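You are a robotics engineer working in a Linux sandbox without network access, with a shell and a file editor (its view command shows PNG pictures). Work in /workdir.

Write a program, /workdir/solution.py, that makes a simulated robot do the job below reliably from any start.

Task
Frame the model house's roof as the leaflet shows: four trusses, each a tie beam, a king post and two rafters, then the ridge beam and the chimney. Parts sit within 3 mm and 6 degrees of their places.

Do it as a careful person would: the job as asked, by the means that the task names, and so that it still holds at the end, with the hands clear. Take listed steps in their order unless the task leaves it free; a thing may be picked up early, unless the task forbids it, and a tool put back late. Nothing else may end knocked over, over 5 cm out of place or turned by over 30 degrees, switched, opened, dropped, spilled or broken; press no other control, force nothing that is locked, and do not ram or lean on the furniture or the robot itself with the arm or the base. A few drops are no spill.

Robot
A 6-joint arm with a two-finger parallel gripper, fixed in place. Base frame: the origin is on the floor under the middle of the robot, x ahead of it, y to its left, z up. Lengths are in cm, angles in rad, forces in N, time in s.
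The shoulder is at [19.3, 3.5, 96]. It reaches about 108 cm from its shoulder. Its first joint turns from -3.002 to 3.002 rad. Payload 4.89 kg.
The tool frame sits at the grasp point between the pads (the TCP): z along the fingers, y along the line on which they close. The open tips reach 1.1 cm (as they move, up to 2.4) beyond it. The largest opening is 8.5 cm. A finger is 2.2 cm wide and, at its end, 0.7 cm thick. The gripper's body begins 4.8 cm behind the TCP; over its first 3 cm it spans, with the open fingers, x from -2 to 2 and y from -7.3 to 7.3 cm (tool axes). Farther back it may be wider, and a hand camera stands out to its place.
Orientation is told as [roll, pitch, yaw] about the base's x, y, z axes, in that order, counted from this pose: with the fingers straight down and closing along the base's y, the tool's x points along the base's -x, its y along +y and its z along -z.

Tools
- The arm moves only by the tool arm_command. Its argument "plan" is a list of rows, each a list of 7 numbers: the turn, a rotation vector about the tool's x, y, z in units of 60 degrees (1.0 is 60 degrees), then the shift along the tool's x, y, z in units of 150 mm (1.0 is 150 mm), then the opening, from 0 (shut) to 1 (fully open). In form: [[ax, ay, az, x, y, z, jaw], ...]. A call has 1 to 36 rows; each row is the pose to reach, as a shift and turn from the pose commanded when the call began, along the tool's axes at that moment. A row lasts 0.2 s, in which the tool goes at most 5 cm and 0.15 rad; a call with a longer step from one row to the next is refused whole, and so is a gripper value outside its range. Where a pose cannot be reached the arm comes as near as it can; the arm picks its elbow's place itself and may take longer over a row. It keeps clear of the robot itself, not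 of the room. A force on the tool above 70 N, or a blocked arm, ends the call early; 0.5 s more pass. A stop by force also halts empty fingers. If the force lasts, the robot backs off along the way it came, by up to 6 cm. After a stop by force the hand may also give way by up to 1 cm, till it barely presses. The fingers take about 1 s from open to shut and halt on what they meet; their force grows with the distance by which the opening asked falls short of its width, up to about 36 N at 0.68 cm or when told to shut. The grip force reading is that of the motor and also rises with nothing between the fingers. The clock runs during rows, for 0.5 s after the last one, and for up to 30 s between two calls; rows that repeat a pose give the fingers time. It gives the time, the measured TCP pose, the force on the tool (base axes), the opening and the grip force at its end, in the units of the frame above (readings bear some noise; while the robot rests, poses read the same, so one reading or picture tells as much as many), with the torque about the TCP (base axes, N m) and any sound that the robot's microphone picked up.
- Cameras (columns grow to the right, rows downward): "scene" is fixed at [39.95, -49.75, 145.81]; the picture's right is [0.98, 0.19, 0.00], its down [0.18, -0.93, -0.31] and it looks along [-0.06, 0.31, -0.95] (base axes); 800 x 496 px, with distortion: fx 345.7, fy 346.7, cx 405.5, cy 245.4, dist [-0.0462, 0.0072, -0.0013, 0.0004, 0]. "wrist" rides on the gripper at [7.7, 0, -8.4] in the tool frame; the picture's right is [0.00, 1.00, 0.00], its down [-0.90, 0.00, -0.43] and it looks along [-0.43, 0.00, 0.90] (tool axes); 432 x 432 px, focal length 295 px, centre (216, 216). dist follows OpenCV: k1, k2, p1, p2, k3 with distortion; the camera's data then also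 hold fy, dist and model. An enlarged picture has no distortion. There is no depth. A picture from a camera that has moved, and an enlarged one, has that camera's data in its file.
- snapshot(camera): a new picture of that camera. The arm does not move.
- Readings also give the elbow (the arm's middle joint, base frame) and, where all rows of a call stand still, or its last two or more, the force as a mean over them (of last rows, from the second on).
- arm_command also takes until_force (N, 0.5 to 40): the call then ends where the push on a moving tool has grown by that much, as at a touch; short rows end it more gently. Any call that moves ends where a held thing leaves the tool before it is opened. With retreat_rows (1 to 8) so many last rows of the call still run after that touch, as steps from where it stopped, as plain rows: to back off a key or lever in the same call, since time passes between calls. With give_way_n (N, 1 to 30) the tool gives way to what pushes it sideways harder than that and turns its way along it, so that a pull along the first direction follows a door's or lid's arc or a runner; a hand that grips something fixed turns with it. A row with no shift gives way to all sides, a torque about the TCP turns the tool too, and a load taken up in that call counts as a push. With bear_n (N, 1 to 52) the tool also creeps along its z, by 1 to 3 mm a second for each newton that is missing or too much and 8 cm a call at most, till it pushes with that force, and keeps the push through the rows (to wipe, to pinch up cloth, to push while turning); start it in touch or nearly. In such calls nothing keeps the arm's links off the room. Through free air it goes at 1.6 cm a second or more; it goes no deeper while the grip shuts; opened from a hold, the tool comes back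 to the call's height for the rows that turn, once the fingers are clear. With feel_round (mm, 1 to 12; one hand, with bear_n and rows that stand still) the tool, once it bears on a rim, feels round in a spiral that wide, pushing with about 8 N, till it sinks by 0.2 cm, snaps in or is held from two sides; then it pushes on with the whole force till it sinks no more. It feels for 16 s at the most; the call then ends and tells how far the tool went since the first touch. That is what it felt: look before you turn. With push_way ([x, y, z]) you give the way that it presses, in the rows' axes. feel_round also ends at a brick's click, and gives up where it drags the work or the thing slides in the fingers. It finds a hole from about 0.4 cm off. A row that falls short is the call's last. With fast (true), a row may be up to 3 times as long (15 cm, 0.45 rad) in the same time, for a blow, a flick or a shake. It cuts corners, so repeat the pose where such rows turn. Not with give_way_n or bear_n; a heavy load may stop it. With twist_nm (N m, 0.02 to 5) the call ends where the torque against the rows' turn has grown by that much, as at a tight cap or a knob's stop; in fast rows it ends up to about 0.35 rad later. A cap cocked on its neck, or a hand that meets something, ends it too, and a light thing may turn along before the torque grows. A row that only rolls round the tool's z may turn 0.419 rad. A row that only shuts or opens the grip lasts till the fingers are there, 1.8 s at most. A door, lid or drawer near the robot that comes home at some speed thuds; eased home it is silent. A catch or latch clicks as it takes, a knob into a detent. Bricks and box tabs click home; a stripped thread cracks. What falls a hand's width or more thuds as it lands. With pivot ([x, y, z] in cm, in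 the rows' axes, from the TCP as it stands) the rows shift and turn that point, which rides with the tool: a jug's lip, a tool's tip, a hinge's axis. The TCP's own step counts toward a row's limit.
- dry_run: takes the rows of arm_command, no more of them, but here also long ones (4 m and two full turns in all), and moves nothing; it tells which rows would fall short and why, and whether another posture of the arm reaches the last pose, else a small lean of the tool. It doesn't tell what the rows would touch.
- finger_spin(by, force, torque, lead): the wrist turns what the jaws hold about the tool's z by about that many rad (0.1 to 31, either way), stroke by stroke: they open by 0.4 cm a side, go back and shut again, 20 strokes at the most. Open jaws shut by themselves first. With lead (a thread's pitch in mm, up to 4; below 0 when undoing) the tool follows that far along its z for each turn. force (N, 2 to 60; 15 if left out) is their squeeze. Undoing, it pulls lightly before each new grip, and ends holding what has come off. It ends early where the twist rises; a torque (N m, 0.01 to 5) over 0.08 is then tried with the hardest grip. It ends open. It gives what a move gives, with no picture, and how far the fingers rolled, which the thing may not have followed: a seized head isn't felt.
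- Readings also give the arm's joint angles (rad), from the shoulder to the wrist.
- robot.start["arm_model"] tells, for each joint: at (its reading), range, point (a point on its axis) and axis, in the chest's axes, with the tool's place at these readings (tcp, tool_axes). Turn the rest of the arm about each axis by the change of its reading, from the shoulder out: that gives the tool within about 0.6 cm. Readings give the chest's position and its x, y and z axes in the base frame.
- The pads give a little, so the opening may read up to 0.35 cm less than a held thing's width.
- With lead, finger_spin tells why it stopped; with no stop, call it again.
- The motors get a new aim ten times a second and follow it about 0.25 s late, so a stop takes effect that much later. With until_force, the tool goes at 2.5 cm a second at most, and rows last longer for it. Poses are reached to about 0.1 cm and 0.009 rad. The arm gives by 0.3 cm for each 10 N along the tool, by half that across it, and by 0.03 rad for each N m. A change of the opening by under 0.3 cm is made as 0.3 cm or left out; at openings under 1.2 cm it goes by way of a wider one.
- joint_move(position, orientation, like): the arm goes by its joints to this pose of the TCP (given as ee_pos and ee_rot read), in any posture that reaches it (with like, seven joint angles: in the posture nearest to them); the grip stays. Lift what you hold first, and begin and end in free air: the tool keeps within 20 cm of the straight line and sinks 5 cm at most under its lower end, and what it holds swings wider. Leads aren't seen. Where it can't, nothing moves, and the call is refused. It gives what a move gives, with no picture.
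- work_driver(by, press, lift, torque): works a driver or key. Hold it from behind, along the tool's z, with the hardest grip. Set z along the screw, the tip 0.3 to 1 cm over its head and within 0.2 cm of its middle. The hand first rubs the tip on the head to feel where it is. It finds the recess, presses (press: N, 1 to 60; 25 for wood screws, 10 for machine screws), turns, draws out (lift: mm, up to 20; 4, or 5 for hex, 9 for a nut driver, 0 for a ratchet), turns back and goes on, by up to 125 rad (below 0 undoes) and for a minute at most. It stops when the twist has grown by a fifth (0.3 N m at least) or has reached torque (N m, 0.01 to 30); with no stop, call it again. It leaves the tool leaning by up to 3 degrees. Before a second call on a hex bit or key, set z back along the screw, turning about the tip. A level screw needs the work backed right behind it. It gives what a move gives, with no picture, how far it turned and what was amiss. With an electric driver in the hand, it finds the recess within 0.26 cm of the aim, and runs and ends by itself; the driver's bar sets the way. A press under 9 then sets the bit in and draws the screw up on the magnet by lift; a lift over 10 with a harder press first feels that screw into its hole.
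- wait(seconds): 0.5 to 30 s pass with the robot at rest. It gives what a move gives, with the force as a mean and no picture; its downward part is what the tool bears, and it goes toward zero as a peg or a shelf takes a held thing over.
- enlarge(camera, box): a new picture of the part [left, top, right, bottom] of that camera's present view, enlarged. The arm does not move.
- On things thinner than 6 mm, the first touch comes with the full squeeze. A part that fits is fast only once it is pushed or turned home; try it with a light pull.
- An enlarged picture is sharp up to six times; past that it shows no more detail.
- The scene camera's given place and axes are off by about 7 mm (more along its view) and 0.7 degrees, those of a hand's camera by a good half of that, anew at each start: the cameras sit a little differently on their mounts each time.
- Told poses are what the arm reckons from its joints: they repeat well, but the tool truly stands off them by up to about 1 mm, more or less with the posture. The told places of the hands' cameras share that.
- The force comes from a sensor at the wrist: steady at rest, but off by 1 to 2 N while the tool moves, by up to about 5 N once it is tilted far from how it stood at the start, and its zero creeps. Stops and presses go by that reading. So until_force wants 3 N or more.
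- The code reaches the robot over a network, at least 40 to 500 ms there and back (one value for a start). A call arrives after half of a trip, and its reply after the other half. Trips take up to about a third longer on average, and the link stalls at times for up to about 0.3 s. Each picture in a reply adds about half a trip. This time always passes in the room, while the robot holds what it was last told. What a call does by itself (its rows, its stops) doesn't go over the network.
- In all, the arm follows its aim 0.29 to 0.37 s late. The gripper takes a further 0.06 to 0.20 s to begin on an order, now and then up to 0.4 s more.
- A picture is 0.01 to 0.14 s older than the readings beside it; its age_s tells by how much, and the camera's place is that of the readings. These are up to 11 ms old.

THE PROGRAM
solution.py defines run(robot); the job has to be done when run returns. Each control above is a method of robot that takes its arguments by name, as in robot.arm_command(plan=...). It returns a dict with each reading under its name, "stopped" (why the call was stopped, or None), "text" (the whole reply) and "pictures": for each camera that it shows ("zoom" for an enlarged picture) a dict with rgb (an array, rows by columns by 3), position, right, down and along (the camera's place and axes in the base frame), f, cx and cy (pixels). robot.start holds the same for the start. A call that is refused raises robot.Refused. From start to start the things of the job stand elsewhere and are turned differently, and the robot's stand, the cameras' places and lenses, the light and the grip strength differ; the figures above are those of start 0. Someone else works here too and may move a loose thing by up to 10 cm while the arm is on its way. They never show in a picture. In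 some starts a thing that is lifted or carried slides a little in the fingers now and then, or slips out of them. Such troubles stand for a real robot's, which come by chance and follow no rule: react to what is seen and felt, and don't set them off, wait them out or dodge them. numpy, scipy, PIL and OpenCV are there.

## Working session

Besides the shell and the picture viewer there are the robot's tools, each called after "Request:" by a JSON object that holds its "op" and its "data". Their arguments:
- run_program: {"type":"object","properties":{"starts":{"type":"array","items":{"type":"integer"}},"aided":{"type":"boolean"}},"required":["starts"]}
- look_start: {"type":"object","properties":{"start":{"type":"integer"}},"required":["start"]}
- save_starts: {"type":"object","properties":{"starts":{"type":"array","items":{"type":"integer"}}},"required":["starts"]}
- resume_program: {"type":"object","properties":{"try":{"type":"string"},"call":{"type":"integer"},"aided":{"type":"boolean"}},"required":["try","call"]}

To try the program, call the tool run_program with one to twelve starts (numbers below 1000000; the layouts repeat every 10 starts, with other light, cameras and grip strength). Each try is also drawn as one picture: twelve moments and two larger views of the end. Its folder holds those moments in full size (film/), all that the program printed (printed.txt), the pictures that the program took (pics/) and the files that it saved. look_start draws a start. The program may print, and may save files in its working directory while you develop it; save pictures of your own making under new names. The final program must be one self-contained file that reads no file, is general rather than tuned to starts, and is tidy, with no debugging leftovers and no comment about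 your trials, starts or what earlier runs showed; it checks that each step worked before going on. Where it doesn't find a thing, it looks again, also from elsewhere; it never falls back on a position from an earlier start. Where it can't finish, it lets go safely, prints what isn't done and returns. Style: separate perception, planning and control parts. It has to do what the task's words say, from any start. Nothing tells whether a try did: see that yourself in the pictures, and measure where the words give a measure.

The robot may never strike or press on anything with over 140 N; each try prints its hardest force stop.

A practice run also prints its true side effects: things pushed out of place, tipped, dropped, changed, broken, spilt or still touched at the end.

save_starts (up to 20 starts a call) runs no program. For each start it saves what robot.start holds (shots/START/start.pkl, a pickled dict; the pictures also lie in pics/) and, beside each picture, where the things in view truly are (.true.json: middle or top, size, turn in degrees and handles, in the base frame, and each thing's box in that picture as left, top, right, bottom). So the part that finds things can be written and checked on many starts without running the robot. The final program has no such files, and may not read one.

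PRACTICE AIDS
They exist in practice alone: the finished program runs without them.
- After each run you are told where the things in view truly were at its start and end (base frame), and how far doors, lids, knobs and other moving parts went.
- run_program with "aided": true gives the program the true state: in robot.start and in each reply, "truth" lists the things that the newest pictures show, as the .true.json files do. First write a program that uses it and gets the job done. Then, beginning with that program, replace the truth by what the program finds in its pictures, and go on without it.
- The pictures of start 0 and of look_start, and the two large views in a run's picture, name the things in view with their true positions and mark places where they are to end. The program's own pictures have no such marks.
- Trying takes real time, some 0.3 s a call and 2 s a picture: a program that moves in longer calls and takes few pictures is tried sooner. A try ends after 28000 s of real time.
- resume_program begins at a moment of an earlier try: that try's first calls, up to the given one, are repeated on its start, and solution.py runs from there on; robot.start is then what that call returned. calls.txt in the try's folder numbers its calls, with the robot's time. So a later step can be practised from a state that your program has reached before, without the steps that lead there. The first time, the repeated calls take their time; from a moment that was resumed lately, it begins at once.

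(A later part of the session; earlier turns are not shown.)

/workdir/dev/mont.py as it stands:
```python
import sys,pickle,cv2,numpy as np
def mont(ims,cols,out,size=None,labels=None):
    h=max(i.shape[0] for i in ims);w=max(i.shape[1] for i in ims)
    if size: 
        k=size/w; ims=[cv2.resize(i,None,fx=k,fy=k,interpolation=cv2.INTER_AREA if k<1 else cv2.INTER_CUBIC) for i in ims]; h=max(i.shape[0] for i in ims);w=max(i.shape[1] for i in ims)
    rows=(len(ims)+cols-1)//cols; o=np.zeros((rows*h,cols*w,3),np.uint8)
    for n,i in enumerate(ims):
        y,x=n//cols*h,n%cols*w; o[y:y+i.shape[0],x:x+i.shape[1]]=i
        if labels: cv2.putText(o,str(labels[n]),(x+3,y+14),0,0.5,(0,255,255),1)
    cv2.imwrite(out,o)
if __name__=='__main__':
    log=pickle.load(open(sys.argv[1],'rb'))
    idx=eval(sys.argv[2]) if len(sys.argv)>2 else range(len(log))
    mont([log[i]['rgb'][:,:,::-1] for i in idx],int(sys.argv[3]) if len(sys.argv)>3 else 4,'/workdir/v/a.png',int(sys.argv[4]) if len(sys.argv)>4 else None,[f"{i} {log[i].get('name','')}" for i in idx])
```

```bash
cd /workdir && cat src/34_scene*; cat dev/tail.py dev/lg
```

```text
# ======================================================================================================
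# Perception: keeping track of the table
# ======================================================================================================

FROM_AFAR, FROM_NEAR = (1.4, 1.0, 0.6), (0.35, 0.25, 0.15, 0.1)
BORNE_OUT, CERTAIN = 0.52, 0.7
UPRIGHT = np.array([1.0, 1.0, 1.0, 0.001, 0.001, 0.1])
NUDGED = np.array([0.15, 0.15, 0.15, 0.03, 0.03, 0.03])
PLAY = np.array([0.05, 0.05, 0.03, 0.008, 0.008, 0.015])
DRAGGED = np.array([0.15, 0.15, 0.02, 0.0005, 0.0005, 0.01])
GRIPPED = np.array([0.1, 0.05, 0.06, 0.005, 0.012, 0.005])
SLID = np.array([1.0, 0.05, 0.6, 0.005, 0.25, 0.005])
SPOT = Shape([box(-1, 1, -1, 1, 0, 1)])
LAYOUT_ORDER = ("leaflet", "chimney", "rack", "post", "stand", "holder", "tie", "ridge", "rafter")


def paint_agreement(body, views, others):
    """The share of a body's visible probes that show its paint, and how many views' worth of them are visible."""
    probes = apply(body.T, probes_of(body.kind)[0] + body.shape.centre)
    paint, in_front, _ = LOOKS[body.kind]
    good = total = 0.0
    for view in views:
        shown = view.shows(probes, [b for b in (*view.riders, *others) if b is not body])
        u, v = np.round(view.project(probes[shown])[0] / 2).astype(int).T
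        shares = view.paints
        good += shares[paint][v, u].sum()
        total += shown.sum() - 0.8 * sum(shares[other][v, u].sum() for other in in_front)
    return good / max(total, 1e-9), total / len(probes)


def clearance(body, others):
    """How far a body is from the nearest of the others; below zero where it reaches into one."""
    near = [b for b in others if b is not body and np.linalg.norm(b.middle - body.middle) < b.shape.radius + body.shape.radius]
    points = apply(body.T, body.shape.surface[::3])
    gaps = [(b.shape.depth(apply(inv(b.T), points)).min(), b.kind in ("stand", "holder", "house")) for b in near]
    return min([9.0] + [max(gap, -0.3) if has_sockets else gap for gap, has_sockets in gaps])


@functools.lru_cache(None)
def resting_faces(kind, slope=0.0):
    """The planes on which a thing can lie still, even on such a slope."""
    shape = SHAPES[kind]
    weight, planes = shape.surface.mean(0), faces_of(shape.corners)[0]
    heights = -(planes[:, :3] @ weight + planes[:, 3])
    cosines = planes[:, :3] @ planes[:, :3].T
    steepest = cosines + slope * np.sqrt(np.maximum(1 - cosines ** 2, 0))
    return planes[(heights[:, None] * steepest <= heights + 1e-6).all(1)]


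class Scene:
    """All that is known to stand on the table, and the load: a body whose pose is given in the tool frame."""

    def __init__(self):
        self.bodies, self.lost, self.built = [], [], {}
        self.house = self.table = self.bounds = self.ground = self.load = None

    def of_kind(self, kind):
        return [body for body in self.bodies if body.kind == kind]

    def loose_parts(self):
        return [body for body in self.bodies if body.kind in PARTS and not body.bearer]

    def missing(self, kind):
        return COUNTS[kind] - len(self.of_kind(kind)) - (self.load is not None and self.load.kind == kind)

    def open_places(self):
        """What is left of the leaflet's first unfinished step."""
        return next(filter(None, ([place for place in step if place not in self.built] for step in STEPS)), [])

    def remove(self, body):
        self.bodies.remove(body)
        self.built = {place: part for place, part in self.built.items() if part is not body}

    def lose(self, body):
        """A thing is not where it was. Its old place stays barred till it is found."""
        self.remove(body)
        self.lost.append(body)

    def enter(self, part):
        """Counts a part as built in if it sits in an empty place; tells whether it does."""
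        self.built = {place: body for place, body in self.built.items() if body is not part}
        part.bearer = None
        for place in itertools.chain(*STEPS):
            for T in place.poses if place.kind == part.kind and place not in self.built else ():
                seated = Body(part.kind, self.house.T @ T)
                if np.linalg.norm(seated.middle - part.middle) < 0.3 and apart(seated.T, part.T)[1] < 5 * DEG:
                    part.T, part.bearer, self.built[place] = part.T @ inv(T) @ place.T, self.house, part
        return part.bearer is not None

    def play(self, place):
        """How far the parts that bear a place have it shifted and turned, in the house's frame."""
        if not place.joints:
            return np.eye(4)
        points = np.array([point for point, _ in place.joints])
        moved = np.array([apply(inv(self.house.T) @ self.built[below].T @ inv(below.T), point) if below else point
                          for point, below in place.joints]) - points
        middle, arms = points.mean(0), (points - points.mean(0)) * (1, 1, 0)
        yaw = np.cross(arms, moved)[:, 2].sum() / ((arms ** 2).sum() + 1e-9)
        return shift(middle + moved.mean(0) * (1, 1, 0)) @ turn(Z, yaw) @ shift(-middle)

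    def merit(self, body, views, others):
        """How well the pictures, and the things around, bear a body out: 1 at best."""
        edges, _ = agreement(body, views, others)
        paint, seen = paint_agreement(body, views, others)
        merit = (0.6 * edges + 0.4 * paint) * min(1, 0.5 + seen)
        if body.kind not in PARTS:
            return merit
        height, gap = body.corners[:, 2].min() - self.table, clearance(body, others)
        return merit - 0.5 * max(0, -min(height, gap + 0.1) - 0.3) - 0.15 * np.clip(min(height, gap) - 0.6, 0, 2)

    def settle(self, body, views):
        """Lays a part flat where it nearly is, unless the pictures tell otherwise."""
        planes = resting_faces(body.kind)
        plane = planes[(planes[:, :3] @ body.T[2, :3]).argmin()]
        axis, height = np.cross(body.T[:3, :3] @ plane[:3], -Z), -plane[:3] @ body.shape.centre - plane[3]
        floor = self.table + RACK_PLATE * (body.kind == "post" and plane[2] < -0.99)
        if np.linalg.norm(axis) < 7 * DEG and abs(body.middle[2] - height - floor) < 0.45:
            flat = Body(body.kind, shift(*body.middle[:2], floor + height) @ turn(unit(axis), np.arcsin(np.linalg.norm(axis)))
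                        @ shift(-body.middle) @ body.T)
            others = [b for b in self.bodies if b is not body]
            fit({flat: FLAT}, views, others, FROM_NEAR, drift=0)
            if agreement(flat, views, others)[0] > agreement(body, views, others)[0] - 0.06:
                body.T, body.flat = flat.T, True
                return
        body.flat = False

    def take_up(self, part, tool, grasp):
        """Makes a part the load. The pads have squared it up between them; along them it sits as it lay."""
        error, pad = inv(tool) @ part.T @ grasp.T, np.array([0, 0, 1.5])
        kept = shift(apply(error, pad) * (1, 0, 1)) @ turn(Y, rotation_vector(error)[1]) @ shift(-pad)
        self.remove(part)
        self.load = Body(part.kind, kept @ inv(grasp.T))

    def set_down(self, tool, sunk):
        part, self.load = Body(self.load.kind, tool @ self.load.T), None
        part.flat, part.sunk, part.examined = False, sunk, True
        self.bodies.append(part)
        return part

    def drop(self, tool):
        """The load has left the fingers, and is to be looked for on the table below them."""
        self.lost.append(Body(self.load.kind, shift(*apply(tool, self.load.middle)[:2], self.table), SPOT))
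        self.load = None

    def tell_apart(self, body, views, spread, axes=np.eye(3)):
        """Turns a body the other way round, which looks much alike, if the pictures clearly favour that."""
        found = []
        for T in (body.T, body.T @ LOOKALIKES[body.kind]):
            body.T = T
            fit({body: spread}, views, self.bodies, (0.25, 0.15, 0.1), axes, drift=0)
            found.append((*agreement(body, views, self.bodies), body.T))
        (share, size, T), (twin_share, twin_size, twin) = found
        lead = ((twin_share - 0.35) * twin_size - (share - 0.35) * size) / max(size, twin_size, 1e-9)
        body.T = twin if lead > 0.015 and twin_share > BORNE_OUT else T
        return lead

    def best_of(self, kind, poses, views, spread, others):
        rivals = [Body(kind, T) for T in poses]
        for body in rivals:
            if spread is FLAT:
                body.T[2, 3] += self.table + RACK_PLATE * (kind == "post") - body.corners[:, 2].min()
            fit({body: spread}, views, others, (2.5,) * (LOOKS[kind][2] >= 1) + FROM_AFAR + FROM_NEAR, drift=0)
        merits = [self.merit(body, views, others) for body in rivals]
        return rivals[np.argmax(merits)], max(merits)

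    def detect(self, kind, views, low, high, any_way):
        """Looks for the missing things of a kind between two corners of the table, and adds those that it finds."""
        top = 22 if any_way or kind == "leaflet" else SHAPES[kind].corners[:, 2].max() + 1
        added = []
        while self.missing(kind) > 0:
            found = []
            groups = guesses(views, kind, self.bodies, (*low, self.table), (*high, self.table + top), any_way)
            for _, poses in itertools.islice(groups, self.missing(kind) + 4):
                body, merit = self.best_of(kind, poses, views, FREE if any_way else FLAT, self.bodies)
                found.append((merit, body))
            fresh = []
            for merit, body in sorted(found, key=lambda pair: -pair[0]):
                clear = clearance(body, fresh) > 1.0
                if merit > max(BORNE_OUT, max(m for m, _ in found) - 0.15) and clear and self.missing(kind) > 0:
                    body.flat, body.merit = not any_way, merit
                    if any_way:
                        self.settle(body, views)
                    self.bodies.append(body)
                    fresh.append(body)
            if not fresh:
                break
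            added += fresh
        for body in added:
            same = [lost for lost in self.lost if lost.kind == kind]
            if same:
                self.lost.remove(min(same, key=lambda lost: np.linalg.norm(lost.middle - body.middle)))
        return added

    def move(self, body, T):
        motion = T @ inv(body.T)
        for carried in [body] + [b for b in self.bodies if b.bearer is body]:
            carried.T = motion @ carried.T

    def confirm(self, body, views):
        """Refits a body to fresh views, from farther off if need be; tells whether they bear it out."""
        others, found = [b for b in self.bodies if b is not body], []
        for spread, reaches in ((FLAT, FROM_NEAR), (FLAT, FROM_AFAR + FROM_NEAR)) if body.flat else (
                (NUDGED, FROM_NEAR), (FREE, FROM_AFAR + FROM_NEAR)):
            trial = Body(body.kind, body.T)
            fit({trial: spread}, views, others, reaches, drift=0)
            found.append((self.merit(trial, views, others), trial.T))
            if found[0][0] > CERTAIN:
                break
        body.merit, T = max(found, key=lambda pair: pair[0])
        if body.merit > BORNE_OUT:
            self.move(body, T)
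        return body.merit > BORNE_OUT

    def relocate(self, body, views, radius):
        """Searches afresh around a body, and moves it to any pose that the views bear out better."""
        others, any_way = [b for b in self.bodies if b is not body and b.bearer is not body], body.kind in PARTS
        low, high = (*(body.middle[:2] - radius), self.table), (*(body.middle[:2] + radius), self.table + 18)
        for _, poses in itertools.islice(guesses(views, body.kind, others or [body], low, high, any_way), 3):
            rival, merit = self.best_of(body.kind, poses, views, FREE if any_way else FLAT, others)
            if merit > max(body.merit + 0.03, BORNE_OUT) and np.abs(rival.middle - body.middle).max() < radius - body.shape.radius / 2:
                self.move(body, rival.T)
                body.merit = merit

    def examine(self, body, views):
        """Refits a body to close views from several sides; tells whether they bear it out."""
        body.flat = body.kind not in PARTS
        self.confirm(body, views)
        if body.merit < CERTAIN:
            self.relocate(body, views, body.shape.radius + (10 if body is self.house else 3))
        if body.merit < BORNE_OUT:
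            return False
        if body.kind in PARTS:
            fit({body: FREE}, views, self.bodies, FROM_NEAR, drift=0)
            self.settle(body, views)
        if body.kind in LOOKALIKES and not body.bearer:
            self.tell_apart(body, views, FLAT if body.flat else FREE)
        body.examined, body.views = True, views
        self.enter(body)
        return True

    def follow(self, body, view):
        """Refits a body to one fresh view, and to the last ones too if it has not moved since."""
        before = body.T
        if not self.confirm(body, [view]):
            return False
        distance, angle = apart(before @ shift(body.shape.centre), body.T @ shift(body.shape.centre))
        if distance > 0.5 or angle > 0.1:
            body.views, body.examined = [], False
        if body.kind in ("tie", "ridge") and body.flat and not body.examined and body.merit > CERTAIN:
            self.tell_apart(body, [view], FLAT)
        if body.views and not body.flat:
            fit({body: NUDGED}, body.views + [view], self.bodies, FROM_NEAR[1:])
        body.views = body.views[-2:] + [view]
        return True

    def review(self, views):
        """Follows up the loose things that fresh views do not show where they were."""
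        for body in [b for b in self.bodies if not b.bearer and b is not self.house]:
            paint, seen = paint_agreement(body, views, self.bodies)
            if seen > 0.7 and paint < 0.4 and not self.confirm(body, views):
                self.lose(body)

    def take_stock(self, views):
        """Refits all loose things to views of the whole table, and looks for those that are missing."""
        for body in [b for b in self.bodies if not b.bearer and b is not self.house]:
            body.examined, body.views = False, []
            if not self.confirm(body, views) and paint_agreement(body, views, self.bodies)[1] > 0.7:
                self.lose(body)
        for kind in LAYOUT_ORDER:
            self.detect(kind, views, *self.bounds, kind in PARTS)

    def track(self, support, views):
        """Refits a support, and each part built into it within its play.

        Tells the share of the outlines, or of the pegs and holes if that is less, that the views bear out.
        """
        parts = self.built.items() if support is self.house else ()
        for place, part in parts:
            part.T = support.T @ place.T
        spreads = {support: DRAGGED, **{part: PLAY for _, part in parts}}
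        fit(spreads, views, self.bodies, FROM_NEAR)
        good, total = sum([trace.tally() for trace in traces(spreads, views, self.bodies)], np.zeros((2, 3)))
        return min((good.sum() + 10) / (total.sum() + 10), (good[1:].sum() + 5) / (total[1:].sum() + 5))

    def track_load(self, view):
        """Refits the load, which may have slid between the pads; tells whether the picture bears it out."""
        rider, found = view.riders[-1], []
        slides = [shift(x, 0, z) @ turn(Y, angle) for angle in (0, -0.15, 0.15, -0.3, 0.3, -0.5, 0.5)
                  for x, z in ((0, 0), (-0.6, 0), (0.6, 0), (0, 0.6))]
        for number, slide in enumerate([np.eye(4)] + slides):
            rider.T = view.tool @ shift(0, 0, 1.5) @ slide @ shift(0, 0, -1.5) @ self.load.T
            fit({rider: SLID if number else GRIPPED}, [view], self.bodies, (0.45, 0.45)[:2 * number] + FROM_NEAR,
                view.tool[:3, :3])
            found.append((agreement(rider, [view], self.bodies)[0] + 0.05 * (number == 0), rider.T))
            if number and max(share for share, _ in found) > CERTAIN:
                break
        self.load.merit, rider.T = max(found, key=lambda pair: pair[0])
        if rider.kind in LOOKALIKES and not self.load.examined:
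            self.tell_apart(rider, [view], GRIPPED, view.tool[:3, :3])
        self.load.T, self.load.examined = inv(view.tool) @ rider.T, True
        return self.load.merit > 0.4

    def find_house(self, views, height):
        """Looks for the house on a table that lies somewhere below the given height; tells whether it is there."""
        views[0].lens.table_colour = table_colour(views)
        ground = np.vstack([view.T[:3, 3] + ray * (height - 30 - view.T[2, 3]) / ray[2] for view in views
                            for ray in view.rays(view.size * np.array([(0, 0), (1, 0), (0, 0.7), (1, 0.7)]))])
        groups = guesses(views, "house", [], (*ground.min(0)[:2], height - 45), (*ground.max(0)[:2], height - 12), False)
        found = [self.best_of("house", poses, views, 2 * UPRIGHT, []) for _, poses in itertools.islice(groups, 5)]
        house, merit = max(found, key=lambda pair: pair[1], default=(None, 0))
        if merit > 0.6:
            self.house, self.bodies, self.table = house, [house], house.T[2, 3]
        return merit > 0.6

    def calibrate(self, views):
        """Finds the camera's true seat from the fingertips, which ride with it, and from the house, which does not.

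        Tells whether the views then agree on the house.
        """
        lens, house = views[0].lens, self.house
        wide = [view for view in views if view.f < 1.01 * lens.f]
        lens.table_colour = table_colour(sorted(wide, key=lambda view: np.linalg.norm(view.T[:3, 3] - house.middle))[:6])
        pads = {Body("pads", view.tool, pads_shape(view.gap), rides=True): np.zeros(6) for view in wide[1::3]}
        for body, view in zip(pads, wide[1::3]):
            view.riders.append(body)
        fit(pads, wide[1::3], [], (1.5, 1.2, 1.0, 0.6, 0.3, 0.2, 0.1, 0.1), lens_spread=np.repeat((0.6, 0.0), 3))
        house.T = self.best_of("house", [house.T, house.T @ shift(-1.75, 0, 0) @ turn(Z, np.pi) @ shift(1.75, 0, 0),
                                         house.T @ turn(Z, np.pi)], views, UPRIGHT, [])[0].T
        fit({house: UPRIGHT, **pads}, views, [], (0.45, 0.45, 0.35, 0.3, 0.2, 0.15, 0.1, 0.1, 0.1),
            lens_spread=np.repeat((0.3, 0.01), 3))
        self.table = house.T[2, 3]
        eyes = np.array([view.T[:2, 3] for view in views] + [house.middle[:2]])
        self.bounds = np.minimum(eyes.min(0) - 16, house.middle[:2] - 50), np.maximum(eyes.max(0) + 16, house.middle[:2] + 50)
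        return self.merit(house, views, []) > 0.6

    def detect_layout(self, views):
        """Finds what is missing of the things as they are laid out; the table is known to reach as far as they do."""
        for kind in LAYOUT_ORDER:
            for body in self.detect(kind, views, *self.bounds, kind == "rafter"):
                body.sunk = POST_TENON * (kind == "post")
        self.ground = ConvexHull(np.vstack([body.corners[:, :2] for body in self.bodies if body.kind != "leaflet"]))


# ---- development tail
import pickle, os, time, sys, traceback
np.set_printoptions(suppress=True,linewidth=200,precision=3)
CFG=eval(open('/workdir/dev/cfg.txt').read())
def show(T): return str(np.round(T[:3,3],2))+str(np.round(Rotation.from_matrix(T[:3,:3]).as_euler('xyz',degrees=True),1))
def lean(T): return f"lean {np.degrees(np.arccos(np.clip(-T[2,2],-1,1))):.0f} camz {T[2,0]:.2f}"
LOGF=open('log.txt','w'); D=dict(calls=0,pics=[],b=None,ck=0)
_print=print
def L(*a):
    b=D['b']; _print(f"[{D['calls']} t={b.arm.reading['t'] if b else 0:.0f}]",*a,file=LOGF,flush=True)
def print(*a): L('!!!',*a); _print(f"[{D['calls']}]",str(a[0])[:100])
class Counted:
    def __init__(s,r): s.r=r; s.start=r.start; s.Refused=r.Refused
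    def __getattr__(s,n):
        f=getattr(s.r,n)
        def g(**k):
            out=f(**k); D['calls']+=1; return out
        return g
def wrap(cls,name,after=None,before=None):
    f=getattr(cls,name)
    def g(s,*a,**k):
        t0=time.process_time(); pre=before(s,*a,**k) if before else None
        out=f(s,*a,**k)
        if after: after(s,out,pre,time.process_time()-t0,*a,**k)
        return out
    setattr(cls,name,g)
def note():
    if D['pics'] and D['pics'][-1].get('view') is not None:
        p=D['pics'][-1]; v=p['view']; sc=D['b'].scene
        p.update(bodies=[(b.kind,b.T) for b in sc.bodies],riders=[(b.kind,b.T) for b in v.riders[1:]],offset=v.offset)
def _photo(s,pic,pre,dt,*a):
    if D['pics']: D['pics'][-1].pop('view',None)
    D['pics'].append(dict({k:pic[k] for k in ('position','right','down','along','f','cx','cy')},jpg=cv2.imencode('.jpg',pic['rgb'],[1,97,cv2.IMWRITE_JPEG_SAMPLING_FACTOR,cv2.IMWRITE_JPEG_SAMPLING_FACTOR_444])[1],name=f"{D['calls']} {sys._getframe(4).f_code.co_name}",gap=s.gap,tool=s.tool,bodies=[]))
wrap(Arm,'photograph',_photo)
def _look(s,v,pre,dt,*a): D['pics'][-1]['view']=v; note()
wrap(Surveyor,'look',_look)
def _send(s,ok,pre,dt,poses,**o):
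    r=s.reading
    if CFG.get('verbose') or 'bear_n' in o or not ok and o.get('until_force') in (None,GUARD_FORCE,15,20,8) and sys._getframe(4).f_code.co_name!='press': L('   send',len(poses),list(o.values())[:1],ok,'off',(s.tool-poses[-1])[:3,3].round(2),'%.3f'%apart(s.tool,poses[-1])[1],'F',r['wrist_force'],'M',r['wrist_torque'],'gap',r['finger_gap'],(r['stopped'] or '')[:60],[l for l in r['text'].split('\n') if l.split(':')[0] not in r and l.strip()][:3] if not ok and not r['stopped'] else '',r.get('sound',''))
wrap(Arm,'send',_send)
wrap(Arm,'press',lambda s,o,p,dt,T,*a:L('  press',o[0],'twist %.2f'%o[1],'dF',(s.reading['wrist_force']-p).round(1),'short',(s.tool-T)[:3,3].round(2)),lambda s,*a:np.array(s.reading['wrist_force']))
wrap(Arm,'grip',lambda s,o,p,dt,op:L('  grip',op,'gap',s.gap,s.reading['grasp_force'],'F',s.reading['wrist_force']))
wrap(Scene,'find_house',lambda s,o,p,dt,*a:L('find_house',o,show(s.house.T) if o else '','%.1fs'%dt))
wrap(Scene,'calibrate',lambda s,o,p,dt,v:L('calibrated',show(s.house.T),show(v[0].lens.error),'%.2f'%s.merit(s.house,v,[]),v[0].lens.table_colour,'%.1fs'%dt))
wrap(Scene,'detect',lambda s,o,p,dt,k,*a:(note(),dt>.01 and L('detect',k,[(b.middle.round(1).tolist(),round(float(b.merit),2),b.flat) for b in o],'missing',s.missing(k),'%.1fs'%dt)))
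for n in ('follow','examine'): wrap(Scene,n,lambda s,o,p,dt,b,v,n=n:(note(),L(' ',n,f"pic {len(D['pics'])-1}",b.kind,o,'%.2f'%b.merit,b.flat,show(b.T),'moved',show(inv(p)@b.T))),lambda s,b,v:b.T)
wrap(Scene,'tell_apart',lambda s,o,p,dt,b,v,*a:o>-.08 and L('  tell_apart %.2f'%o,'load'*b.rides,'FLIPPED'*int(apart(p,b.T)[1]>1)),lambda s,b,*a:b.T)
wrap(Scene,'track_load',lambda s,o,p,dt,v:(note(),D.update(track='',load=f"pic {len(D['pics'])-1} load {s.load.merit:.2f} slid {(shift(0,0,-1.5)@s.load.T@inv(p)@shift(0,0,1.5))[[0,2],3].round(2)} {rotation_vector(s.load.T@inv(p))[1]/DEG:.1f}")),lambda s,v:s.load.T)
def _track(s,o,p,dt,b,v):
    note(); D['track']=f"{b.kind} {o:.2f} {(inv(p)@b.T)[:2,3].round(2)}"
    if len(v)>1: L('ROOF',D['track'],[round(float(s.merit(b,v,s.bodies)),2) for b in s.built.values()])
wrap(Scene,'track',_track,lambda s,b,v:b.T)
def _enter(s,o,p,dt,b):
    c=[(np.linalg.norm(Body(b.kind,s.house.T@T).middle-Body(b.kind,p[0]).middle)+apart(s.house.T@T,p[0])[1],P.name,T) for st in STEPS for P in st if P.kind==b.kind for T in P.poses]
    if c:
        e,n,T=min(c,key=lambda c:c[0])
        if e<2 and not (o and p[1]): L('ENTER',n,o,show(inv(s.house.T@T)@p[0]))
wrap(Scene,'enter',_enter,lambda s,b:(b.T,b.bearer))
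wrap(Planner,'drag',lambda s,o,p,dt,b:L('DRAG',b.kind,b.middle.round(1),o and (show(o[0]),lean(o[0]),o[1].round(1)),'%.1fs'%dt))
wrap(Builder,'put_aside',None,lambda s:L('PUT ASIDE'))
wrap(Surveyor,'take_stock',None,lambda s:L('TAKE STOCK'))
wrap(Scene,'lose',None,lambda s,b:L('LOSE',b.kind,b.middle.round(1),'%.2f'%b.merit))
wrap(Scene,'drop',None,lambda s,T:L('DROP',s.load.kind,apply(T,s.load.middle).round(1),'house frame',apply(inv(s.house.T)@T,s.load.middle).round(1)))
wrap(Planner,'route',lambda s,o,p,dt,b,*a,**k:L(' route',b.kind,b.middle.round(1),'%.1f'%o[1],[(float(h.grasp.width),float(h.to_take),h.station.support and h.station.support.kind,lean(h.station.T@h.grasp.T)) for h in o[0] or []],'%.1fs'%dt))
wrap(Builder,'take',None,lambda s,b,h:L('TAKE',b.kind,show(b.T),'tip',apply(h.grasp.T,(0,0,2.4)).round(1),lean(b.T@h.grasp.T)))
wrap(Builder,'put',None,lambda s,h:L('PUT',h.station.place.name if h.station.place else h.station.support and h.station.support.kind))
wrap(Builder,'sight',lambda s,o,p,dt,st:L('  sight',D['load'],D['track'],'off',show(inv(s.scene.house.T)@s.arm.tool@s.scene.load.T@inv(inv(s.scene.house.T)@o@s.scene.load.T))[:0],(inv(s.scene.house.T)[:3,:3]@(apply(s.arm.tool,s.scene.load.middle)-apply(o,s.scene.load.middle))).round(2),(inv(s.scene.house.T)[:3,:3]@rotation_vector(s.arm.tool@inv(o))/DEG).round(1)))
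def checkpoint(s,*a):
    sc=s.scene; note()
    if sc.load or D['ck']==D['calls']: return
    D['ck']=D['calls']
    keep={b:b.views for b in sc.bodies+sc.lost}; names=[p for st in STEPS for p in st]
    B=[dict({k:v for k,v in vars(b).items() if k not in('shape','views','bearer')},built=next((names.index(p) for p,q in sc.built.items() if q is b),None),lost=b in sc.lost,spot=b.shape is SPOT,latest=b is s.latest) for b in sc.bodies+sc.lost]
    pickle.dump(dict(B=B,start=D['start'],error=s.lens.error,colour=s.lens.table_colour,table=sc.table,bounds=sc.bounds,ground=sc.ground.points,aim=s.arm.aim,doubt=s.arm.doubt,opening=s.arm.opening,reading={k:v for k,v in s.arm.reading.items() if k!='pictures'},calls=D['calls']),open(f"ck{D['calls']}.pkl",'wb'))
    L('--- checkpoint',D['calls'],'built',len(sc.built))
    if len(sc.built)>=CFG.get('upto',99) or s.arm.reading['t']>CFG.get('tmax',1e9): raise SystemExit
wrap(Builder,'step',None,lambda s:s.scene.ground is not None and checkpoint(s))
def restore(robot,f):
    d=pickle.load(open(f,'rb')); robot.start=d['start']; s=Builder(robot); sc=s.scene; names=[p for st in STEPS for p in st]
    for e in d['B']:
        b=Body(e['kind'],e['T'],SPOT if e.get('spot') else None); vars(b).update({k:v for k,v in e.items() if k not in('built','lost','latest')}); (sc.lost if e['lost'] else sc.bodies).append(b)
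        if b.kind=='house': sc.house=b
        if e['built'] is not None: sc.built[names[e['built']]]=b; b.bearer=sc.house
        if e['latest']: s.latest=b
    s.lens.error,s.lens.table_colour,sc.table,sc.bounds,sc.ground=d['error'],d['colour'],d['table'],d['bounds'],ConvexHull(d['ground'])
    s.arm.aim,s.arm.doubt,s.arm.opening,s.arm.reading,D['calls'],D['start']=d['aim'],d['doubt'],d['opening'],d['reading'],d['calls'],d['start']
    return s
_follow=Arm.follow; RNG=np.random.default_rng()
def follow(s,legs,h):
    b=D['b']; load=b.scene.load if b else None
    if load is not None and not load.examined and not getattr(load,'tested',0) and CFG.get('sab'):
        load.tested=1
        if RNG.random()<CFG['sab'].get(load.kind,0) and D.setdefault('sab',{}).get(load.kind,0)<CFG.get('sabmax',2):
            D['sab'][load.kind]=D['sab'].get(load.kind,0)+1
            rows=[];st=s.aim
            for leg in legs:
                for r in eased([st,*leg]): rows+=r
                st=leg[-1]
            k=min(int(len(rows)*RNG.uniform(*CFG.get('sabat',(0,1)))),len(rows)-1); rows=(rows+rows[-1:]*2)[:k+3]
            if len(rows)>34: s.send(rows[:-20]); rows=rows[-20:]
            back=inv(s.aim); plan=[[*(rotation_vector(back@T)/(60*DEG)).tolist(),*((back@T)[:3,3]/15).tolist(),0.0 if i<len(rows)-3 else (s.gap+2)/8.5] for i,T in enumerate(rows)]
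            s.reading=s.robot.arm_command(plan=plan); s.aim=rows[-1]; L('SABOTAGE',k,s.reading.get('sound')); raise Slip('let go on purpose')
    return _follow(s,legs,h)
Arm.follow=follow
def run(robot):
    robot=Counted(robot)
    if CFG.get('resume'):
        fs=[CFG['resume']] if isinstance(CFG['resume'],str) else CFG['resume']; st=robot.start
        f=min(fs,key=lambda f:(lambda r:abs(r['t']-st['t'])/1000+np.abs(np.subtract(r['ee_pos'],st['ee_pos'])).sum())(pickle.load(open(f,'rb'))['reading']))
        b=restore(robot,f); b.checked=len(b.scene.built)
    else:
        st=robot.start; D['start']=dict(st,pictures={'wrist':dict(st['pictures']['wrist'],rgb=st['pictures']['wrist']['rgb'][:1])}); b=Builder(robot)
    D['b']=b
    global MOST_SETBACKS
    MOST_SETBACKS=CFG.get('setbacks',MOST_SETBACKS)
    try:
        b.build(); b.finish()
        if CFG.get('leaflet'):
            lf=b.scene.of_kind('leaflet')[0]; c=apply(lf.T,(LEAFLET_DEPTH/2,0,14)); n=lf.T[:3,:3]@unit((-28,0,LEAFLET_DEPTH+8))
            for d in (40,46,52):
                C=frame(-Z,-n,c+d*n); T=C@inv(b.lens.seat)@turn(X,0)
                if b.planner.space().room(T,b.gap)>2:
                    b.go(T)
                    for k,bx in enumerate(([40,90,220,230],[210,90,390,230],[40,200,220,340],[210,200,390,340])):
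                        cv2.imwrite(f'leaf{k}.jpg',robot.enlarge(camera='wrist',box=bx)['pictures']['zoom']['rgb'][:,:,::-1])
                    break
    except SystemExit: pass
    except Exception: _print(traceback.format_exc()[-900:]); L(traceback.format_exc())
    finally:
        note()
        for p in D['pics']: p.pop('view',None)
        pickle.dump(dict(log=D['pics'],error=b.lens.error,colour=b.lens.table_colour,start=D['start']),open('log.pkl','wb')); L('END cpu %.0f'%time.process_time()); LOGF.close()
#!/bin/bash
# dev/lg RUN_startS from to
awk -F'[][ ]' -v a=$2 -v b=$3 '$2>=a && $2<=b' /workdir/runs/$1/log.txt | grep -v checkpoint | sed -e 's/  */ /g' -e 's/\[ /[/g' -e 's/ \]/]/g' -e 's/ t=[0-9]*//' | cut -c1-${4:-170}
```

```bash
cd /workdir && grep -n '!!!' runs/021_start53/log.txt | cut -c1-120; grep -n '!!!' runs/021_start54/log.txt | cut -c1-120; cat dev/lib.py dev/rv.py dev/sub.py
```

```text
242:[369 t=720] !!! Trying again: the fingers met something on their way to a rafter.
373:[548 t=1087] !!! Trying again: a rafter lies otherwise than thought.
394:[573 t=1154] !!! Trying again: a rafter lies otherwise than thought.
413:[593 t=1218] !!! Trying again: a rafter lies otherwise than thought.
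484:[688 t=1433] !!! Trying again: a rafter lies otherwise than thought.
503:[708 t=1495] !!! Trying again: a rafter lies otherwise than thought.
524:[728 t=1558] !!! Trying again: a rafter lies otherwise than thought.
559:[770 t=1664] !!! Trying again: the hand has no room to put the rafter down.
568:[788 t=1699] !!! Trying again: the rafter does not go into its place.
583:[815 t=1755] !!! Trying again: the holder may have moved.
641:[924 t=1988] !!! Trying again: a rafter lies otherwise than thought.
670:[956 t=2074] !!! Trying again: a rafter lies otherwise than thought.
671:[957 t=2081] !!! Not done: rafter 2 on the far side, rafter 3 on the far side, rafter 4 on the far side, ridge beam,
237:[350 t=688] !!! Trying again: a rafter lies otherwise than thought.
255:[370 t=747] !!! Trying again: a rafter lies otherwise than thought.
273:[390 t=807] !!! Trying again: a rafter lies otherwise than thought.
291:[411 t=870] !!! Trying again: a rafter lies otherwise than thought.
312:[438 t=937] !!! Trying again: a rafter lies otherwise than thought.
409:[580 t=1273] !!! Trying again: the rafter does not go into its place.
480:[674 t=1470] !!! Trying again: a rafter lies otherwise than thought.
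529:[731 t=1613] !!! Trying again: a rafter lies otherwise than thought.
549:[751 t=1675] !!! Trying again: a rafter lies otherwise than thought.
569:[771 t=1737] !!! Trying again: a rafter lies otherwise than thought.
589:[792 t=1798] !!! Trying again: a rafter lies otherwise than thought.
609:[813 t=1860] !!! Trying again: a rafter lies otherwise than thought.
610:[814 t=1866] !!! Not done: rafter 3 on the far side, rafter 4 on the far side, ridge beam, chimney.
import sys,pickle,glob,time
sys.path.insert(0,'/workdir/dev')
from mont import mont
for f in sorted(glob.glob('/workdir/src/*.py')): exec(compile(open(f).read(),f,'exec'))
np.set_printoptions(suppress=True,linewidth=200,precision=3)
def at(x,y,z,yaw,rx=0,ry=0): return shift(x,y,z)@turn(Z,yaw*DEG)@turn(Y,ry*DEG)@turn(X,rx*DEG)
def show(T): return str(np.round(T[:3,3],2))+str(np.round(Rotation.from_matrix(T[:3,:3]).as_euler('xyz',degrees=True),1))
def draw(view,bodies,k=2,others=None):
    im=cv2.resize(view.rgb[:,:,::-1],None,fx=k,fy=k,interpolation=cv2.INTER_CUBIC)
    for t in traces(bodies,[view],others or bodies):
        t.search(.12)
        for p,c,m,n in zip(t.pixels,t.clarity,t.miss,t.noise):
            x,y=np.round((p+.5)*k-.5).astype(int); im[max(y,0):y+2,max(x,0):x+2]=(0,255,0) if c>.5 and abs(m)<1.5*n else (255,0,255)
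    return im
def survey(s,run='009'):
    d=pickle.load(open(f'/workdir/runs/{run}_start{s}/log.pkl','rb')); st=d['start']
    tool=pose(Rotation.from_euler('xyz',st['ee_rot']).as_matrix(),st['ee_pos'])@DOWN
    lens=Lens(st['pictures']['wrist'],tool)
    return st,lens,[View(p,lens,p['gap']) for p in d['log']]
def true_house(st):
    t=[t for t in st['truth'] if t['name']=='model house'][0]
    return at(*t['centre'][:2],74,t['yaw'])@shift(1.75,0,0)
def calib0(lens,V):
    P=[]
    for v in V[:4]:
        p=Body('pads',v.tool,pads_shape(v.gap),True); v.riders.append(p); P.append(p)
    fit({p:np.zeros(6) for p in P},V[:4],[],[1.5,1.2,1,.6,.3,.2,.1,.1],lens_spread=np.r_[[.6]*3,[.0]*3])
    return P
def calib(lens,V,h,P):
    fit({h:np.array([1,1,1,.001,.001,.1])},V,[],[1.4,1,.6],drift=0)
    fit({h:np.array([1,1,1,.001,.001,.1]),**{p:np.zeros(6) for p in P}},V,[],[.45,.45,.35,.3,.2,.15,.1,.1,.1],lens_spread=np.r_[[.3]*3,[.01]*3])
NAMES={'rafter':'rafter','tie beam':'tie','king post':'post','model house':'house'}
def compare(bodies,truth):
    out=[]
    for t in truth:
        k=NAMES.get(t['name']); c=[b for b in bodies if b.kind==k]
        if not c: out.append(f"NO {k}"); continue
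        b=min(c,key=lambda b:np.linalg.norm(b.middle-t['centre'])); d=np.linalg.norm(b.middle-t['centre'])
        dy=(np.degrees(np.arctan2(b.T[1,0],b.T[0,0]))-t['yaw']+180)%360-180; tilt=np.degrees(np.arccos(b.T[2,2]))
        if k!='rafter': dy=(dy+90)%180-90
        bad=d>.35 or 3<abs(dy)<177
        if bad: out.append(f"{k} {t['centre']} d={d:.2f} dy={dy:.0f} tilt {tilt:.0f}/{t['tilt']} m={b.merit:.2f}")
        elif abs(dy)>90: out.append('flip')
    return out
def load_det(s):
    st,lens,V=survey(s); lens.table_colour=table_colour(V[:4]); sc=Scene()
    B,lens.error,O=pickle.load(open(f'/workdir/dev/det{s}.pkl','rb'))
    for v,o in zip(V,O): v.offset=o
    for k,T,f in B: b=Body(k,T); b.flat=f; sc.bodies.append(b)
    sc.house=sc.bodies[0]; sc.table=sc.house.T[2,3]; sc.low,sc.high=sc.house.middle[:2]-(45,70),sc.house.middle[:2]+(50,70)
    return st,lens,V,sc
def load_old(s):
    st,lens,V,sc=load_det(s); kin=Kinematics(st); pl=Planner(kin,lens,sc)
    sc.house.T[2,3]-=.18; sc.table-=.18
    for b in sc.bodies[1:]:
        if b.flat: b.T[2,3]+=sc.table+RACK_PLATE*(b.kind=='post')-apply(b.T,b.shape.corners)[:,2].min()
    sc.ground=ConvexHull(np.vstack([apply(b.T,b.shape.corners)[:,:2] for b in sc.bodies if b.kind!='leaflet']))
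    return st,lens,V,sc,kin,pl
def rundir(r): return sorted(glob.glob(f'/workdir/runs/{r}' if '_' in r else f'/workdir/runs/{r}_*'))[0]
def logged(r):
    d=pickle.load(open(rundir(r)+'/log.pkl','rb')); st=d['start']
    tool=pose(Rotation.from_euler('xyz',st['ee_rot']).as_matrix(),st['ee_pos'])@DOWN
    lens=Lens(st['pictures']['wrist'],tool); lens.error=d['error']; lens.table_colour=d['colour']; d['lens']=lens
    def V(i):
        p=d['log'][i]; v=View(dict(p,rgb=cv2.imdecode(p['jpg'],1)),lens,p['gap']); v.offset=p.get('offset',v.offset)
        R=[Body(k,T,rides=True) for k,T in p.get('riders',[]) if k in SHAPES]; v.riders+=R
        return v,[Body(k,T) for k,T in p['bodies']],R
    return d,V
def ckload(r,n=None):
    fs=sorted(glob.glob(rundir(r)+'/ck*.pkl'),key=lambda f:int(f.split('ck')[-1][:-4]))
    f=[f for f in fs if n is None or int(f.split('ck')[-1][:-4])<=n][-1]
    d=pickle.load(open(f,'rb'))
    class R: start=d['start']
    s=Builder(R); sc=s.scene; names=[p for st in STEPS for p in st]
    for e in d['B']:
        b=Body(e['kind'],e['T'],SPOT if e.get('spot') else None); vars(b).update({k:v for k,v in e.items() if k not in('built','lost','latest')}); (sc.lost if e['lost'] else sc.bodies).append(b)
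        if b.kind=='house': sc.house=b
        if e['built'] is not None: sc.built[names[e['built']]]=b; b.bearer=sc.house
    s.lens.error,s.lens.table_colour,sc.table,sc.bounds,sc.ground=d['error'],d['colour'],d['table'],d['bounds'],ConvexHull(d['ground'])
    s.arm.aim,s.arm.opening,s.arm.reading=d['aim'],d['opening'],d['reading']
    return s
def desc(T): return f"lean {np.degrees(np.arccos(np.clip(-T[2,2],-1,1))):.0f} camz {T[2,0]:.2f}"
def plan_view(sc,path='/workdir/v/a.png',k=9,extra=()):
    P=np.vstack([apply(b.T,b.shape.corners) for b in sc.bodies]); lo,hi=P.min(0)-4,P.max(0)+4
    im=np.full((int((hi[0]-lo[0])*k),int((hi[1]-lo[1])*k),3),255,np.uint8)
    px=lambda p:np.round(np.c_[(hi[1]-p[:,1])*k,(hi[0]-p[:,0])*k]).astype(np.int32)
    for b in list(sc.bodies)+list(extra):
        col={'rafter':(0,0,200),'post':(0,0,0),'tie':(0,160,160),'hand':(255,0,0)}.get(b.kind,(120,120,120))
        for h in b.shape.hulls: cv2.polylines(im,[cv2.convexHull(px(apply(b.T,h)))],True,col,1)
    if path: cv2.imwrite(path,im)
    return im
exec(open('/workdir/dev/lib.py').read())
d,V=logged(sys.argv[1]); ims=[];lab=[]
for i in eval(sys.argv[2]):
    v,B,R=V(i)
    k=float(sys.argv[4]) if len(sys.argv)>4 else 1.3
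    ims.append(draw(v,B+R,k,B) if len(sys.argv)<6 else cv2.resize(v.rgb[:,:,::-1],None,fx=k,fy=k)); lab.append(f"{i} {d['log'][i]['name']}")
mont(ims,int(sys.argv[3]) if len(sys.argv)>3 else 3,'/workdir/v/a.png',None,lab)
def sub(f,*pairs):
    f='/workdir/'+f; s=open(f).read()
    for a,b in pairs:
        assert a in s,(f,a)
        s=s.replace(a,b)
    open(f,'w').write(s)
def between(f,a,b,new):
    f='/workdir/'+f; s=open(f).read(); i=s.index(a); j=s.index(b,i) if b else len(s)
    open(f,'w').write(s[:i]+new+s[j:])
```

```bash
cd /workdir && dev/lg 021_start54 305 440 200
```

```text
[305] sight pic 99 load 0.98 slid [-0.01 0.] -0.1 house 0.88 [-0. -0.01] off [0.01 0.03 0.03] [-0. 0.1 0.1]
[306] grip 3.0 gap 2.96 0.0 F [0.2, -1.9, -1.1]
[308] follow pic 100 rafter True 0.96 False [54.79 53.38 83.17][0. -0.2 135.4] moved [0.02 0.02 0.04][-0.1 -0.2 0.]
[308] ENTER rafter 3 on the chimney's side True [0.02 -0.02 0.04][-0.1 -0.2 0.3]
[313] tell_apart 0.12 FLIPPED
[313] examine pic 102 rafter True 0.76 False [62.21 69. 74.75][91. 0.7 -24.4] moved [-0.01 0.15 -0.1][171.6 -0.3 176.8]
[313] route rafter [62.2 69. 74.8] 13.9 [(1.35, 2.15, 'house', 'lean 65 camz 0.73'), (1.4, 3.0, 'house', 'lean 15 camz -0.26')] 2.6s
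[313] TAKE rafter [62.21 69. 74.75][91. 0.7 -24.4] tip [-0.1 0. 0.] lean 30 camz -0.50
[315] follow pic 103 rafter True 0.95 False [62.26 69. 74.7][90.6 0.5 -24.3] moved [0.05 -0.06 -0.02][-0.4 0.1 0.2]
[317] grip 0 gap 1.35 34.2 F [0.2, -0.8, -0.4]
[318] PUT house
[320] sight pic 104 load 0.92 slid [-0.09 0.09] -0.2 house 0.86 [0.08 -0.02] off [0.05 0.06 14.96] [-0.1 0.2 -0.1]
[323] sight pic 105 load 0.97 slid [0. 0.] -0.0 house 0.73 [0.01 0.02] off [0.03 -0.12 2.57] [-0.2 0.2 0.4]
[325] press True twist 0.05 dF [-0.1 0.6 -0.2] short [0.01 0.02 0.03]
[326] press True twist 0.04 dF [-0.2 -0.6 4.8] short [0.03 0.02 0.18]
[327] sight pic 106 load 1.00 slid [-0.01 0.02] 0.0 house 0.80 [0.02 0.03] off [0.01 0.08 -0.02] [0.5 -0.2 -0.1]
[328] grip 2.95 gap 2.91 0.1 F [-0.4, -2.3, -1.2]
[330] follow pic 107 rafter True 0.96 False [46.66 57.4 79.71][179.2 87. -46.2] moved [0.12 -0.05 0.17][0.4 2.7 0.4]
[330] route rafter [46.7 57.4 79.7] 10.9 [(1.4, 3.0, 'house', 'lean 15 camz 0.26'), (1.4, 3.0, 'house', 'lean 15 camz -0.26')] 4.0s
[330] TAKE rafter [46.66 57.4 79.71][179.2 87. -46.2] tip [1. 0. 0.3] lean 12 camz 0.21
[333] follow pic 108 rafter True 0.92 False [46.55 57.37 79.83][-172.1 86.7 -38.] moved [-0.12 0.1 0.05][0.6 0.4 -0.5]
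[335] grip 0 gap 1.4 34.2 F [0.7, 0.9, 1.1]
[336] PUT house
[338] sight pic 109 load 1.01 slid [0.01 0.01] 0.7 house 0.88 [-0.04 -0.03] off [0.03 -0.05 15.02] [0. 0.6 0.2]
[341] sight pic 110 load 1.03 slid [-0.01 0.01] -0.0 house 0.93 [0.03 -0.01] off [-0.04 -0.01 2.49] [0.2 0.1 0.2]
[342] press True twist 0.07 dF [0.3 -0.7 0.3] short [-0.04 -0.01 0.04]
[343] press True twist 0.04 dF [-0.7 -0.5 3.7] short [0.05 -0.01 0.15]
[344] sight pic 111 load 1.01 slid [0.02 0.] 0.2 house 0.84 [0.02 0.01] off [0. 0.03 -0.07] [0.2 0.3 0.2]
[345] grip 3.0 gap 2.96 0.0 F [0.6, 1.1, 0.7]
[347] follow pic 112 rafter True 0.74 False [46.69 57.19 79.69][164.3 89.5 -60.7] moved [-0.04 0.05 -0.01][-0.3 0.6 -0.3]
[347] route rafter [46.7 57.2 79.7] 5.8 [(1.4, 2.2, 'house', 'lean 15 camz -0.26')] 1.5s
[347] TAKE rafter [46.69 57.19 79.69][164.3 89.5 -60.7] tip [-0.1 0. -0.2] lean 75 camz 0.97
[350] follow pic 113 rafter True 0.79 False [46.57 57.31 79.8][178.7 86.6 -46.3] moved [-0.11 -0. 0.17][0. 2.9 -0.1]
[350] !!! Trying again: a rafter lies otherwise than thought.
[350] route rafter [46.6 57.3 79.8] 14.9 [(1.4, 3.0, 'house', 'lean 15 camz 0.26'), (1.4, 3.0, 'house', 'lean 15 camz -0.26')] 5.9s
[350] TAKE rafter [46.57 57.31 79.8][178.7 86.6 -46.3] tip [1. 0. 0.3] lean 12 camz 0.20
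[353] follow pic 114 rafter True 0.88 False [46.53 57.36 79.89][179.3 86.7 -45.8] moved [-0.09 -0. 0.06][0.1 -0.1 -0.]
[355] grip 0 gap 1.4 33.5 F [0.8, 0.1, 0.7]
[356] PUT house
[358] sight pic 115 load 1.03 slid [-0. 0.05] 0.4 house 0.92 [-0.03 0.] off [0.03 -0.04 14.93] [-0.1 0.4 0.1]
[361] sight pic 116 load 1.02 slid [-0.02 0.02] -0.0 house 0.96 [0.02 0.03] off [-0.01 0. 2.48] [-0. -0.1 0.1]
[362] press True twist 0.02 dF [-0.6 -0.3 0.1] short [-0. 0.04 0.02]
[363] press True twist 0.02 dF [-0.7 -0.3 3.9] short [-0.02 0.04 0.16]
[364] sight pic 117 load 1.01 slid [0.01 -0.] -0.0 house 0.84 [-0.03 -0.02] off [-0.01 0.03 -0.04] [0.1 -0.2 0.1]
[365] grip 3.0 gap 2.96 0.1 F [0.4, 0.8, 0.0]
[367] follow pic 118 rafter True 0.79 False [46.67 57.2 79.82][158.9 89.4 -66.] moved [0.04 0.06 -0.03][0. 0.4 0.1]
[367] route rafter [46.7 57.2 79.8] 9.7 [(1.4, 3.0, 'house', 'lean 15 camz -0.26')] 3.7s
[367] TAKE rafter [46.67 57.2 79.82][158.9 89.4 -66.] tip [-0.1 0. -0.2] lean 76 camz 0.97
[370] follow pic 119 rafter True 0.81 False [46.59 57.32 79.79][177.5 86.6 -47.5] moved [0.03 -0.03 0.14][0.1 2.9 -0.1]
[370] !!! Trying again: a rafter lies otherwise than thought.
[370] route rafter [46.6 57.3 79.8] 18.9 [(1.4, 3.0, 'house', 'lean 15 camz 0.26'), (1.4, 3.0, 'house', 'lean 15 camz -0.26')] 6.2s
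[370] TAKE rafter [46.59 57.32 79.79][177.5 86.6 -47.5] tip [1. 0. 0.3] lean 12 camz 0.20
[373] follow pic 120 rafter True 0.91 False [46.56 57.35 79.86][178.1 86.6 -46.9] moved [-0.06 -0. 0.04][0.1 -0. -0.]
[375] grip 0 gap 1.4 34.0 F [0.6, 0.6, 0.6]
[376] PUT house
[378] sight pic 121 load 1.02 slid [0.01 0.02] 0.5 house 0.82 [0. -0.02] off [0. 0.04 15.03] [0. 0.5 0.4]
[381] sight pic 122 load 1.03 slid [-0.02 0.01] -0.1 house 0.94 [0.03 -0.01] off [-0.02 0.04 2.5] [0.1 -0.1 -0.1]
[382] press True twist 0.04 dF [0.1 -0.2 -0.3] short [-0.04 -0.03 0.03]
[383] press False twist 0.06 dF [-0.3 0.4 0.7] short [-0.01 0.01 0.19]
[384] sight pic 123 load 1.00 slid [0.01 -0.] 0.0 house 0.94 [-0.01 0.01] off [-0.01 -0.01 -0.02] [0.1 -0.1 -0.1]
[385] grip 3.0 gap 2.96 0.1 F [0.0, 0.9, 1.1]
[387] follow pic 124 rafter True 0.81 False [46.67 57.21 79.84][-176. 89. -41.3] moved [0.02 0.01 -0.][0.1 0.9 -0.1]
[387] route rafter [46.7 57.2 79.8] 13.8 [(1.4, 3.0, 'house', 'lean 15 camz -0.26')] 5.1s
[387] TAKE rafter [46.67 57.21 79.84][-176. 89. -41.3] tip [-0.1 0. -0.2] lean 76 camz 0.97
[390] follow pic 125 rafter True 0.81 False [46.55 57.34 79.83][178.3 86.9 -46.6] moved [0.01 -0. 0.18][-0.4 2.1 0.1]
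[390] !!! Trying again: a rafter lies otherwise than thought.
[390] route rafter [46.6 57.3 79.8] 22.9 [(1.4, 3.0, 'house', 'lean 15 camz 0.26'), (1.4, 3.0, 'house', 'lean 15 camz -0.26')] 5.9s
[390] TAKE rafter [46.55 57.34 79.83][178.3 86.9 -46.6] tip [1. 0. 0.3] lean 12 camz 0.21
[393] follow pic 126 rafter True 0.92 False [46.54 57.33 79.86][-179.3 86.6 -44.5] moved [-0.03 0.01 0.][0.3 0.3 -0.1]
[395] grip 0 gap 1.4 34.1 F [0.9, 0.6, 1.6]
[396] PUT house
[398] sight pic 127 load 1.04 slid [-0.01 0.04] 0.4 house 0.81 [-0.03 0.01] off [0.02 -0.04 14.98] [-0.1 0.2 -0.2]
[401] sight pic 128 load 1.01 slid [-0.01 0.01] -0.1 house 0.93 [0.03 -0.01] off [-0.03 0.04 2.5] [-0.1 -0.4 0.2]
[403] press True twist 0.06 dF [-0.1 -0.4 -0.5] short [0.03 0.07 0.03]
[404] press False twist 0.02 dF [0.2 0.5 0.7] short [0.01 0.05 0.2]
[405] sight pic 129 load 1.00 slid [0.01 -0.] 0.1 house 0.79 [-0. 0.02] off [-0.02 0.02 -0.01] [-0.1 -0.3 0.2]
[406] grip 3.0 gap 2.96 0.0 F [0.3, 0.6, 1.4]
[408] follow pic 130 rafter True 0.80 False [46.67 57.27 79.82][167. 89. -57.9] moved [0.05 -0. 0.02][0.2 0.6 0.]
[408] route rafter [46.7 57.3 79.8] 17.8 [(1.4, 3.0, 'house', 'lean 15 camz -0.26')] 6.1s
[408] TAKE rafter [46.67 57.27 79.82][167. 89. -57.9] tip [-0.1 0. -0.2] lean 76 camz 0.97
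[411] follow pic 131 rafter True 0.82 False [46.55 57.39 79.84][177.4 86.8 -47.6] moved [-0.02 -0. 0.17][0.1 2.2 -0.1]
[411] !!! Trying again: a rafter lies otherwise than thought.
[411] route rafter [46.6 57.4 79.8] 26.9 [(1.4, 3.0, 'house', 'lean 15 camz 0.26'), (1.4, 3.0, 'house', 'lean 15 camz -0.26')] 6.2s
[411] TAKE rafter [46.55 57.39 79.84][177.4 86.8 -47.6] tip [1. 0. 0.3] lean 12 camz 0.20
[414] follow pic 132 rafter True 0.86 False [46.54 57.4 79.88][178.7 86.7 -46.5] moved [-0.05 0.01 0.01][0.1 0.1 -0.1]
[416] grip 0 gap 1.4 33.5 F [0.6, 0.4, 1.0]
[417] PUT house
[419] sight pic 133 load 1.03 slid [-0.05 0.04] 0.6 house 0.95 [-0.01 -0.] off [0.02 -0.03 15.03] [0. 0.5 -0.2]
[422] sight pic 134 load 1.02 slid [-0.02 0.01] -0.2 house 0.77 [-0. -0.02] off [0.06 0.05 2.46] [0.1 -0.1 -0.2]
[424] press False twist 0.01 dF [0. 0.3 -0.1] short [-0. 0.03 0.42]
[426] sight pic 135 load 1.02 slid [-0.01 0.] -0.1 house 0.83 [0.02 -0.01] off [-0.04 0.02 3.3] [0.1 -0.2 -0.2]
[428] sight pic 136 load 1.02 slid [0.01 0.01] 0.3 house 0.73 [-0.02 0.03] off [0.03 -0.04 2.51] [-0. 0.6 0.2]
[430] press True twist 0.11 dF [-0.6 0.3 0.4] short [0. -0.03 -0.01]
[431] press False twist 0.09 dF [0.9 -0.1 0.4] short [0. 0.01 0.17]
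[432] sight pic 137 load 0.99 slid [0.02 -0.] 0.0 house 0.87 [0.02 -0.01] off [-0.05 0.02 -0.05] [-0. 0.2 0.3]
[433] grip 3.0 gap 2.96 0.1 F [0.0, 0.5, 0.9]
[435] follow pic 138 rafter True 0.79 False [46.6 57.26 79.82][176.2 88.7 -48.7] moved [0.03 0.03 0.04][0.3 1.3 -0.]
[435] route rafter [46.6 57.3 79.8] 22.0 [(1.4, 3.0, 'house', 'lean 15 camz -0.26')] 5.6s
[435] TAKE rafter [46.6 57.26 79.82][176.2 88.7 -48.7] tip [-0.1 0. 0.] lean 76 camz 0.97
[438] follow pic 139 rafter True 0.83 False [46.53 57.38 79.83][179.5 87. -45.4] moved [-0.02 -0.03 0.13][0. 1.7 -0.1]
[438] !!! Trying again: a rafter lies otherwise than thought.
[438] route rafter [46.5 57.4 79.8] 30.9 [(1.4, 3.0, 'house', 'lean 15 camz 0.26'), (1.4, 3.0, 'house', 'lean 15 camz -0.26')] 6.0s
```

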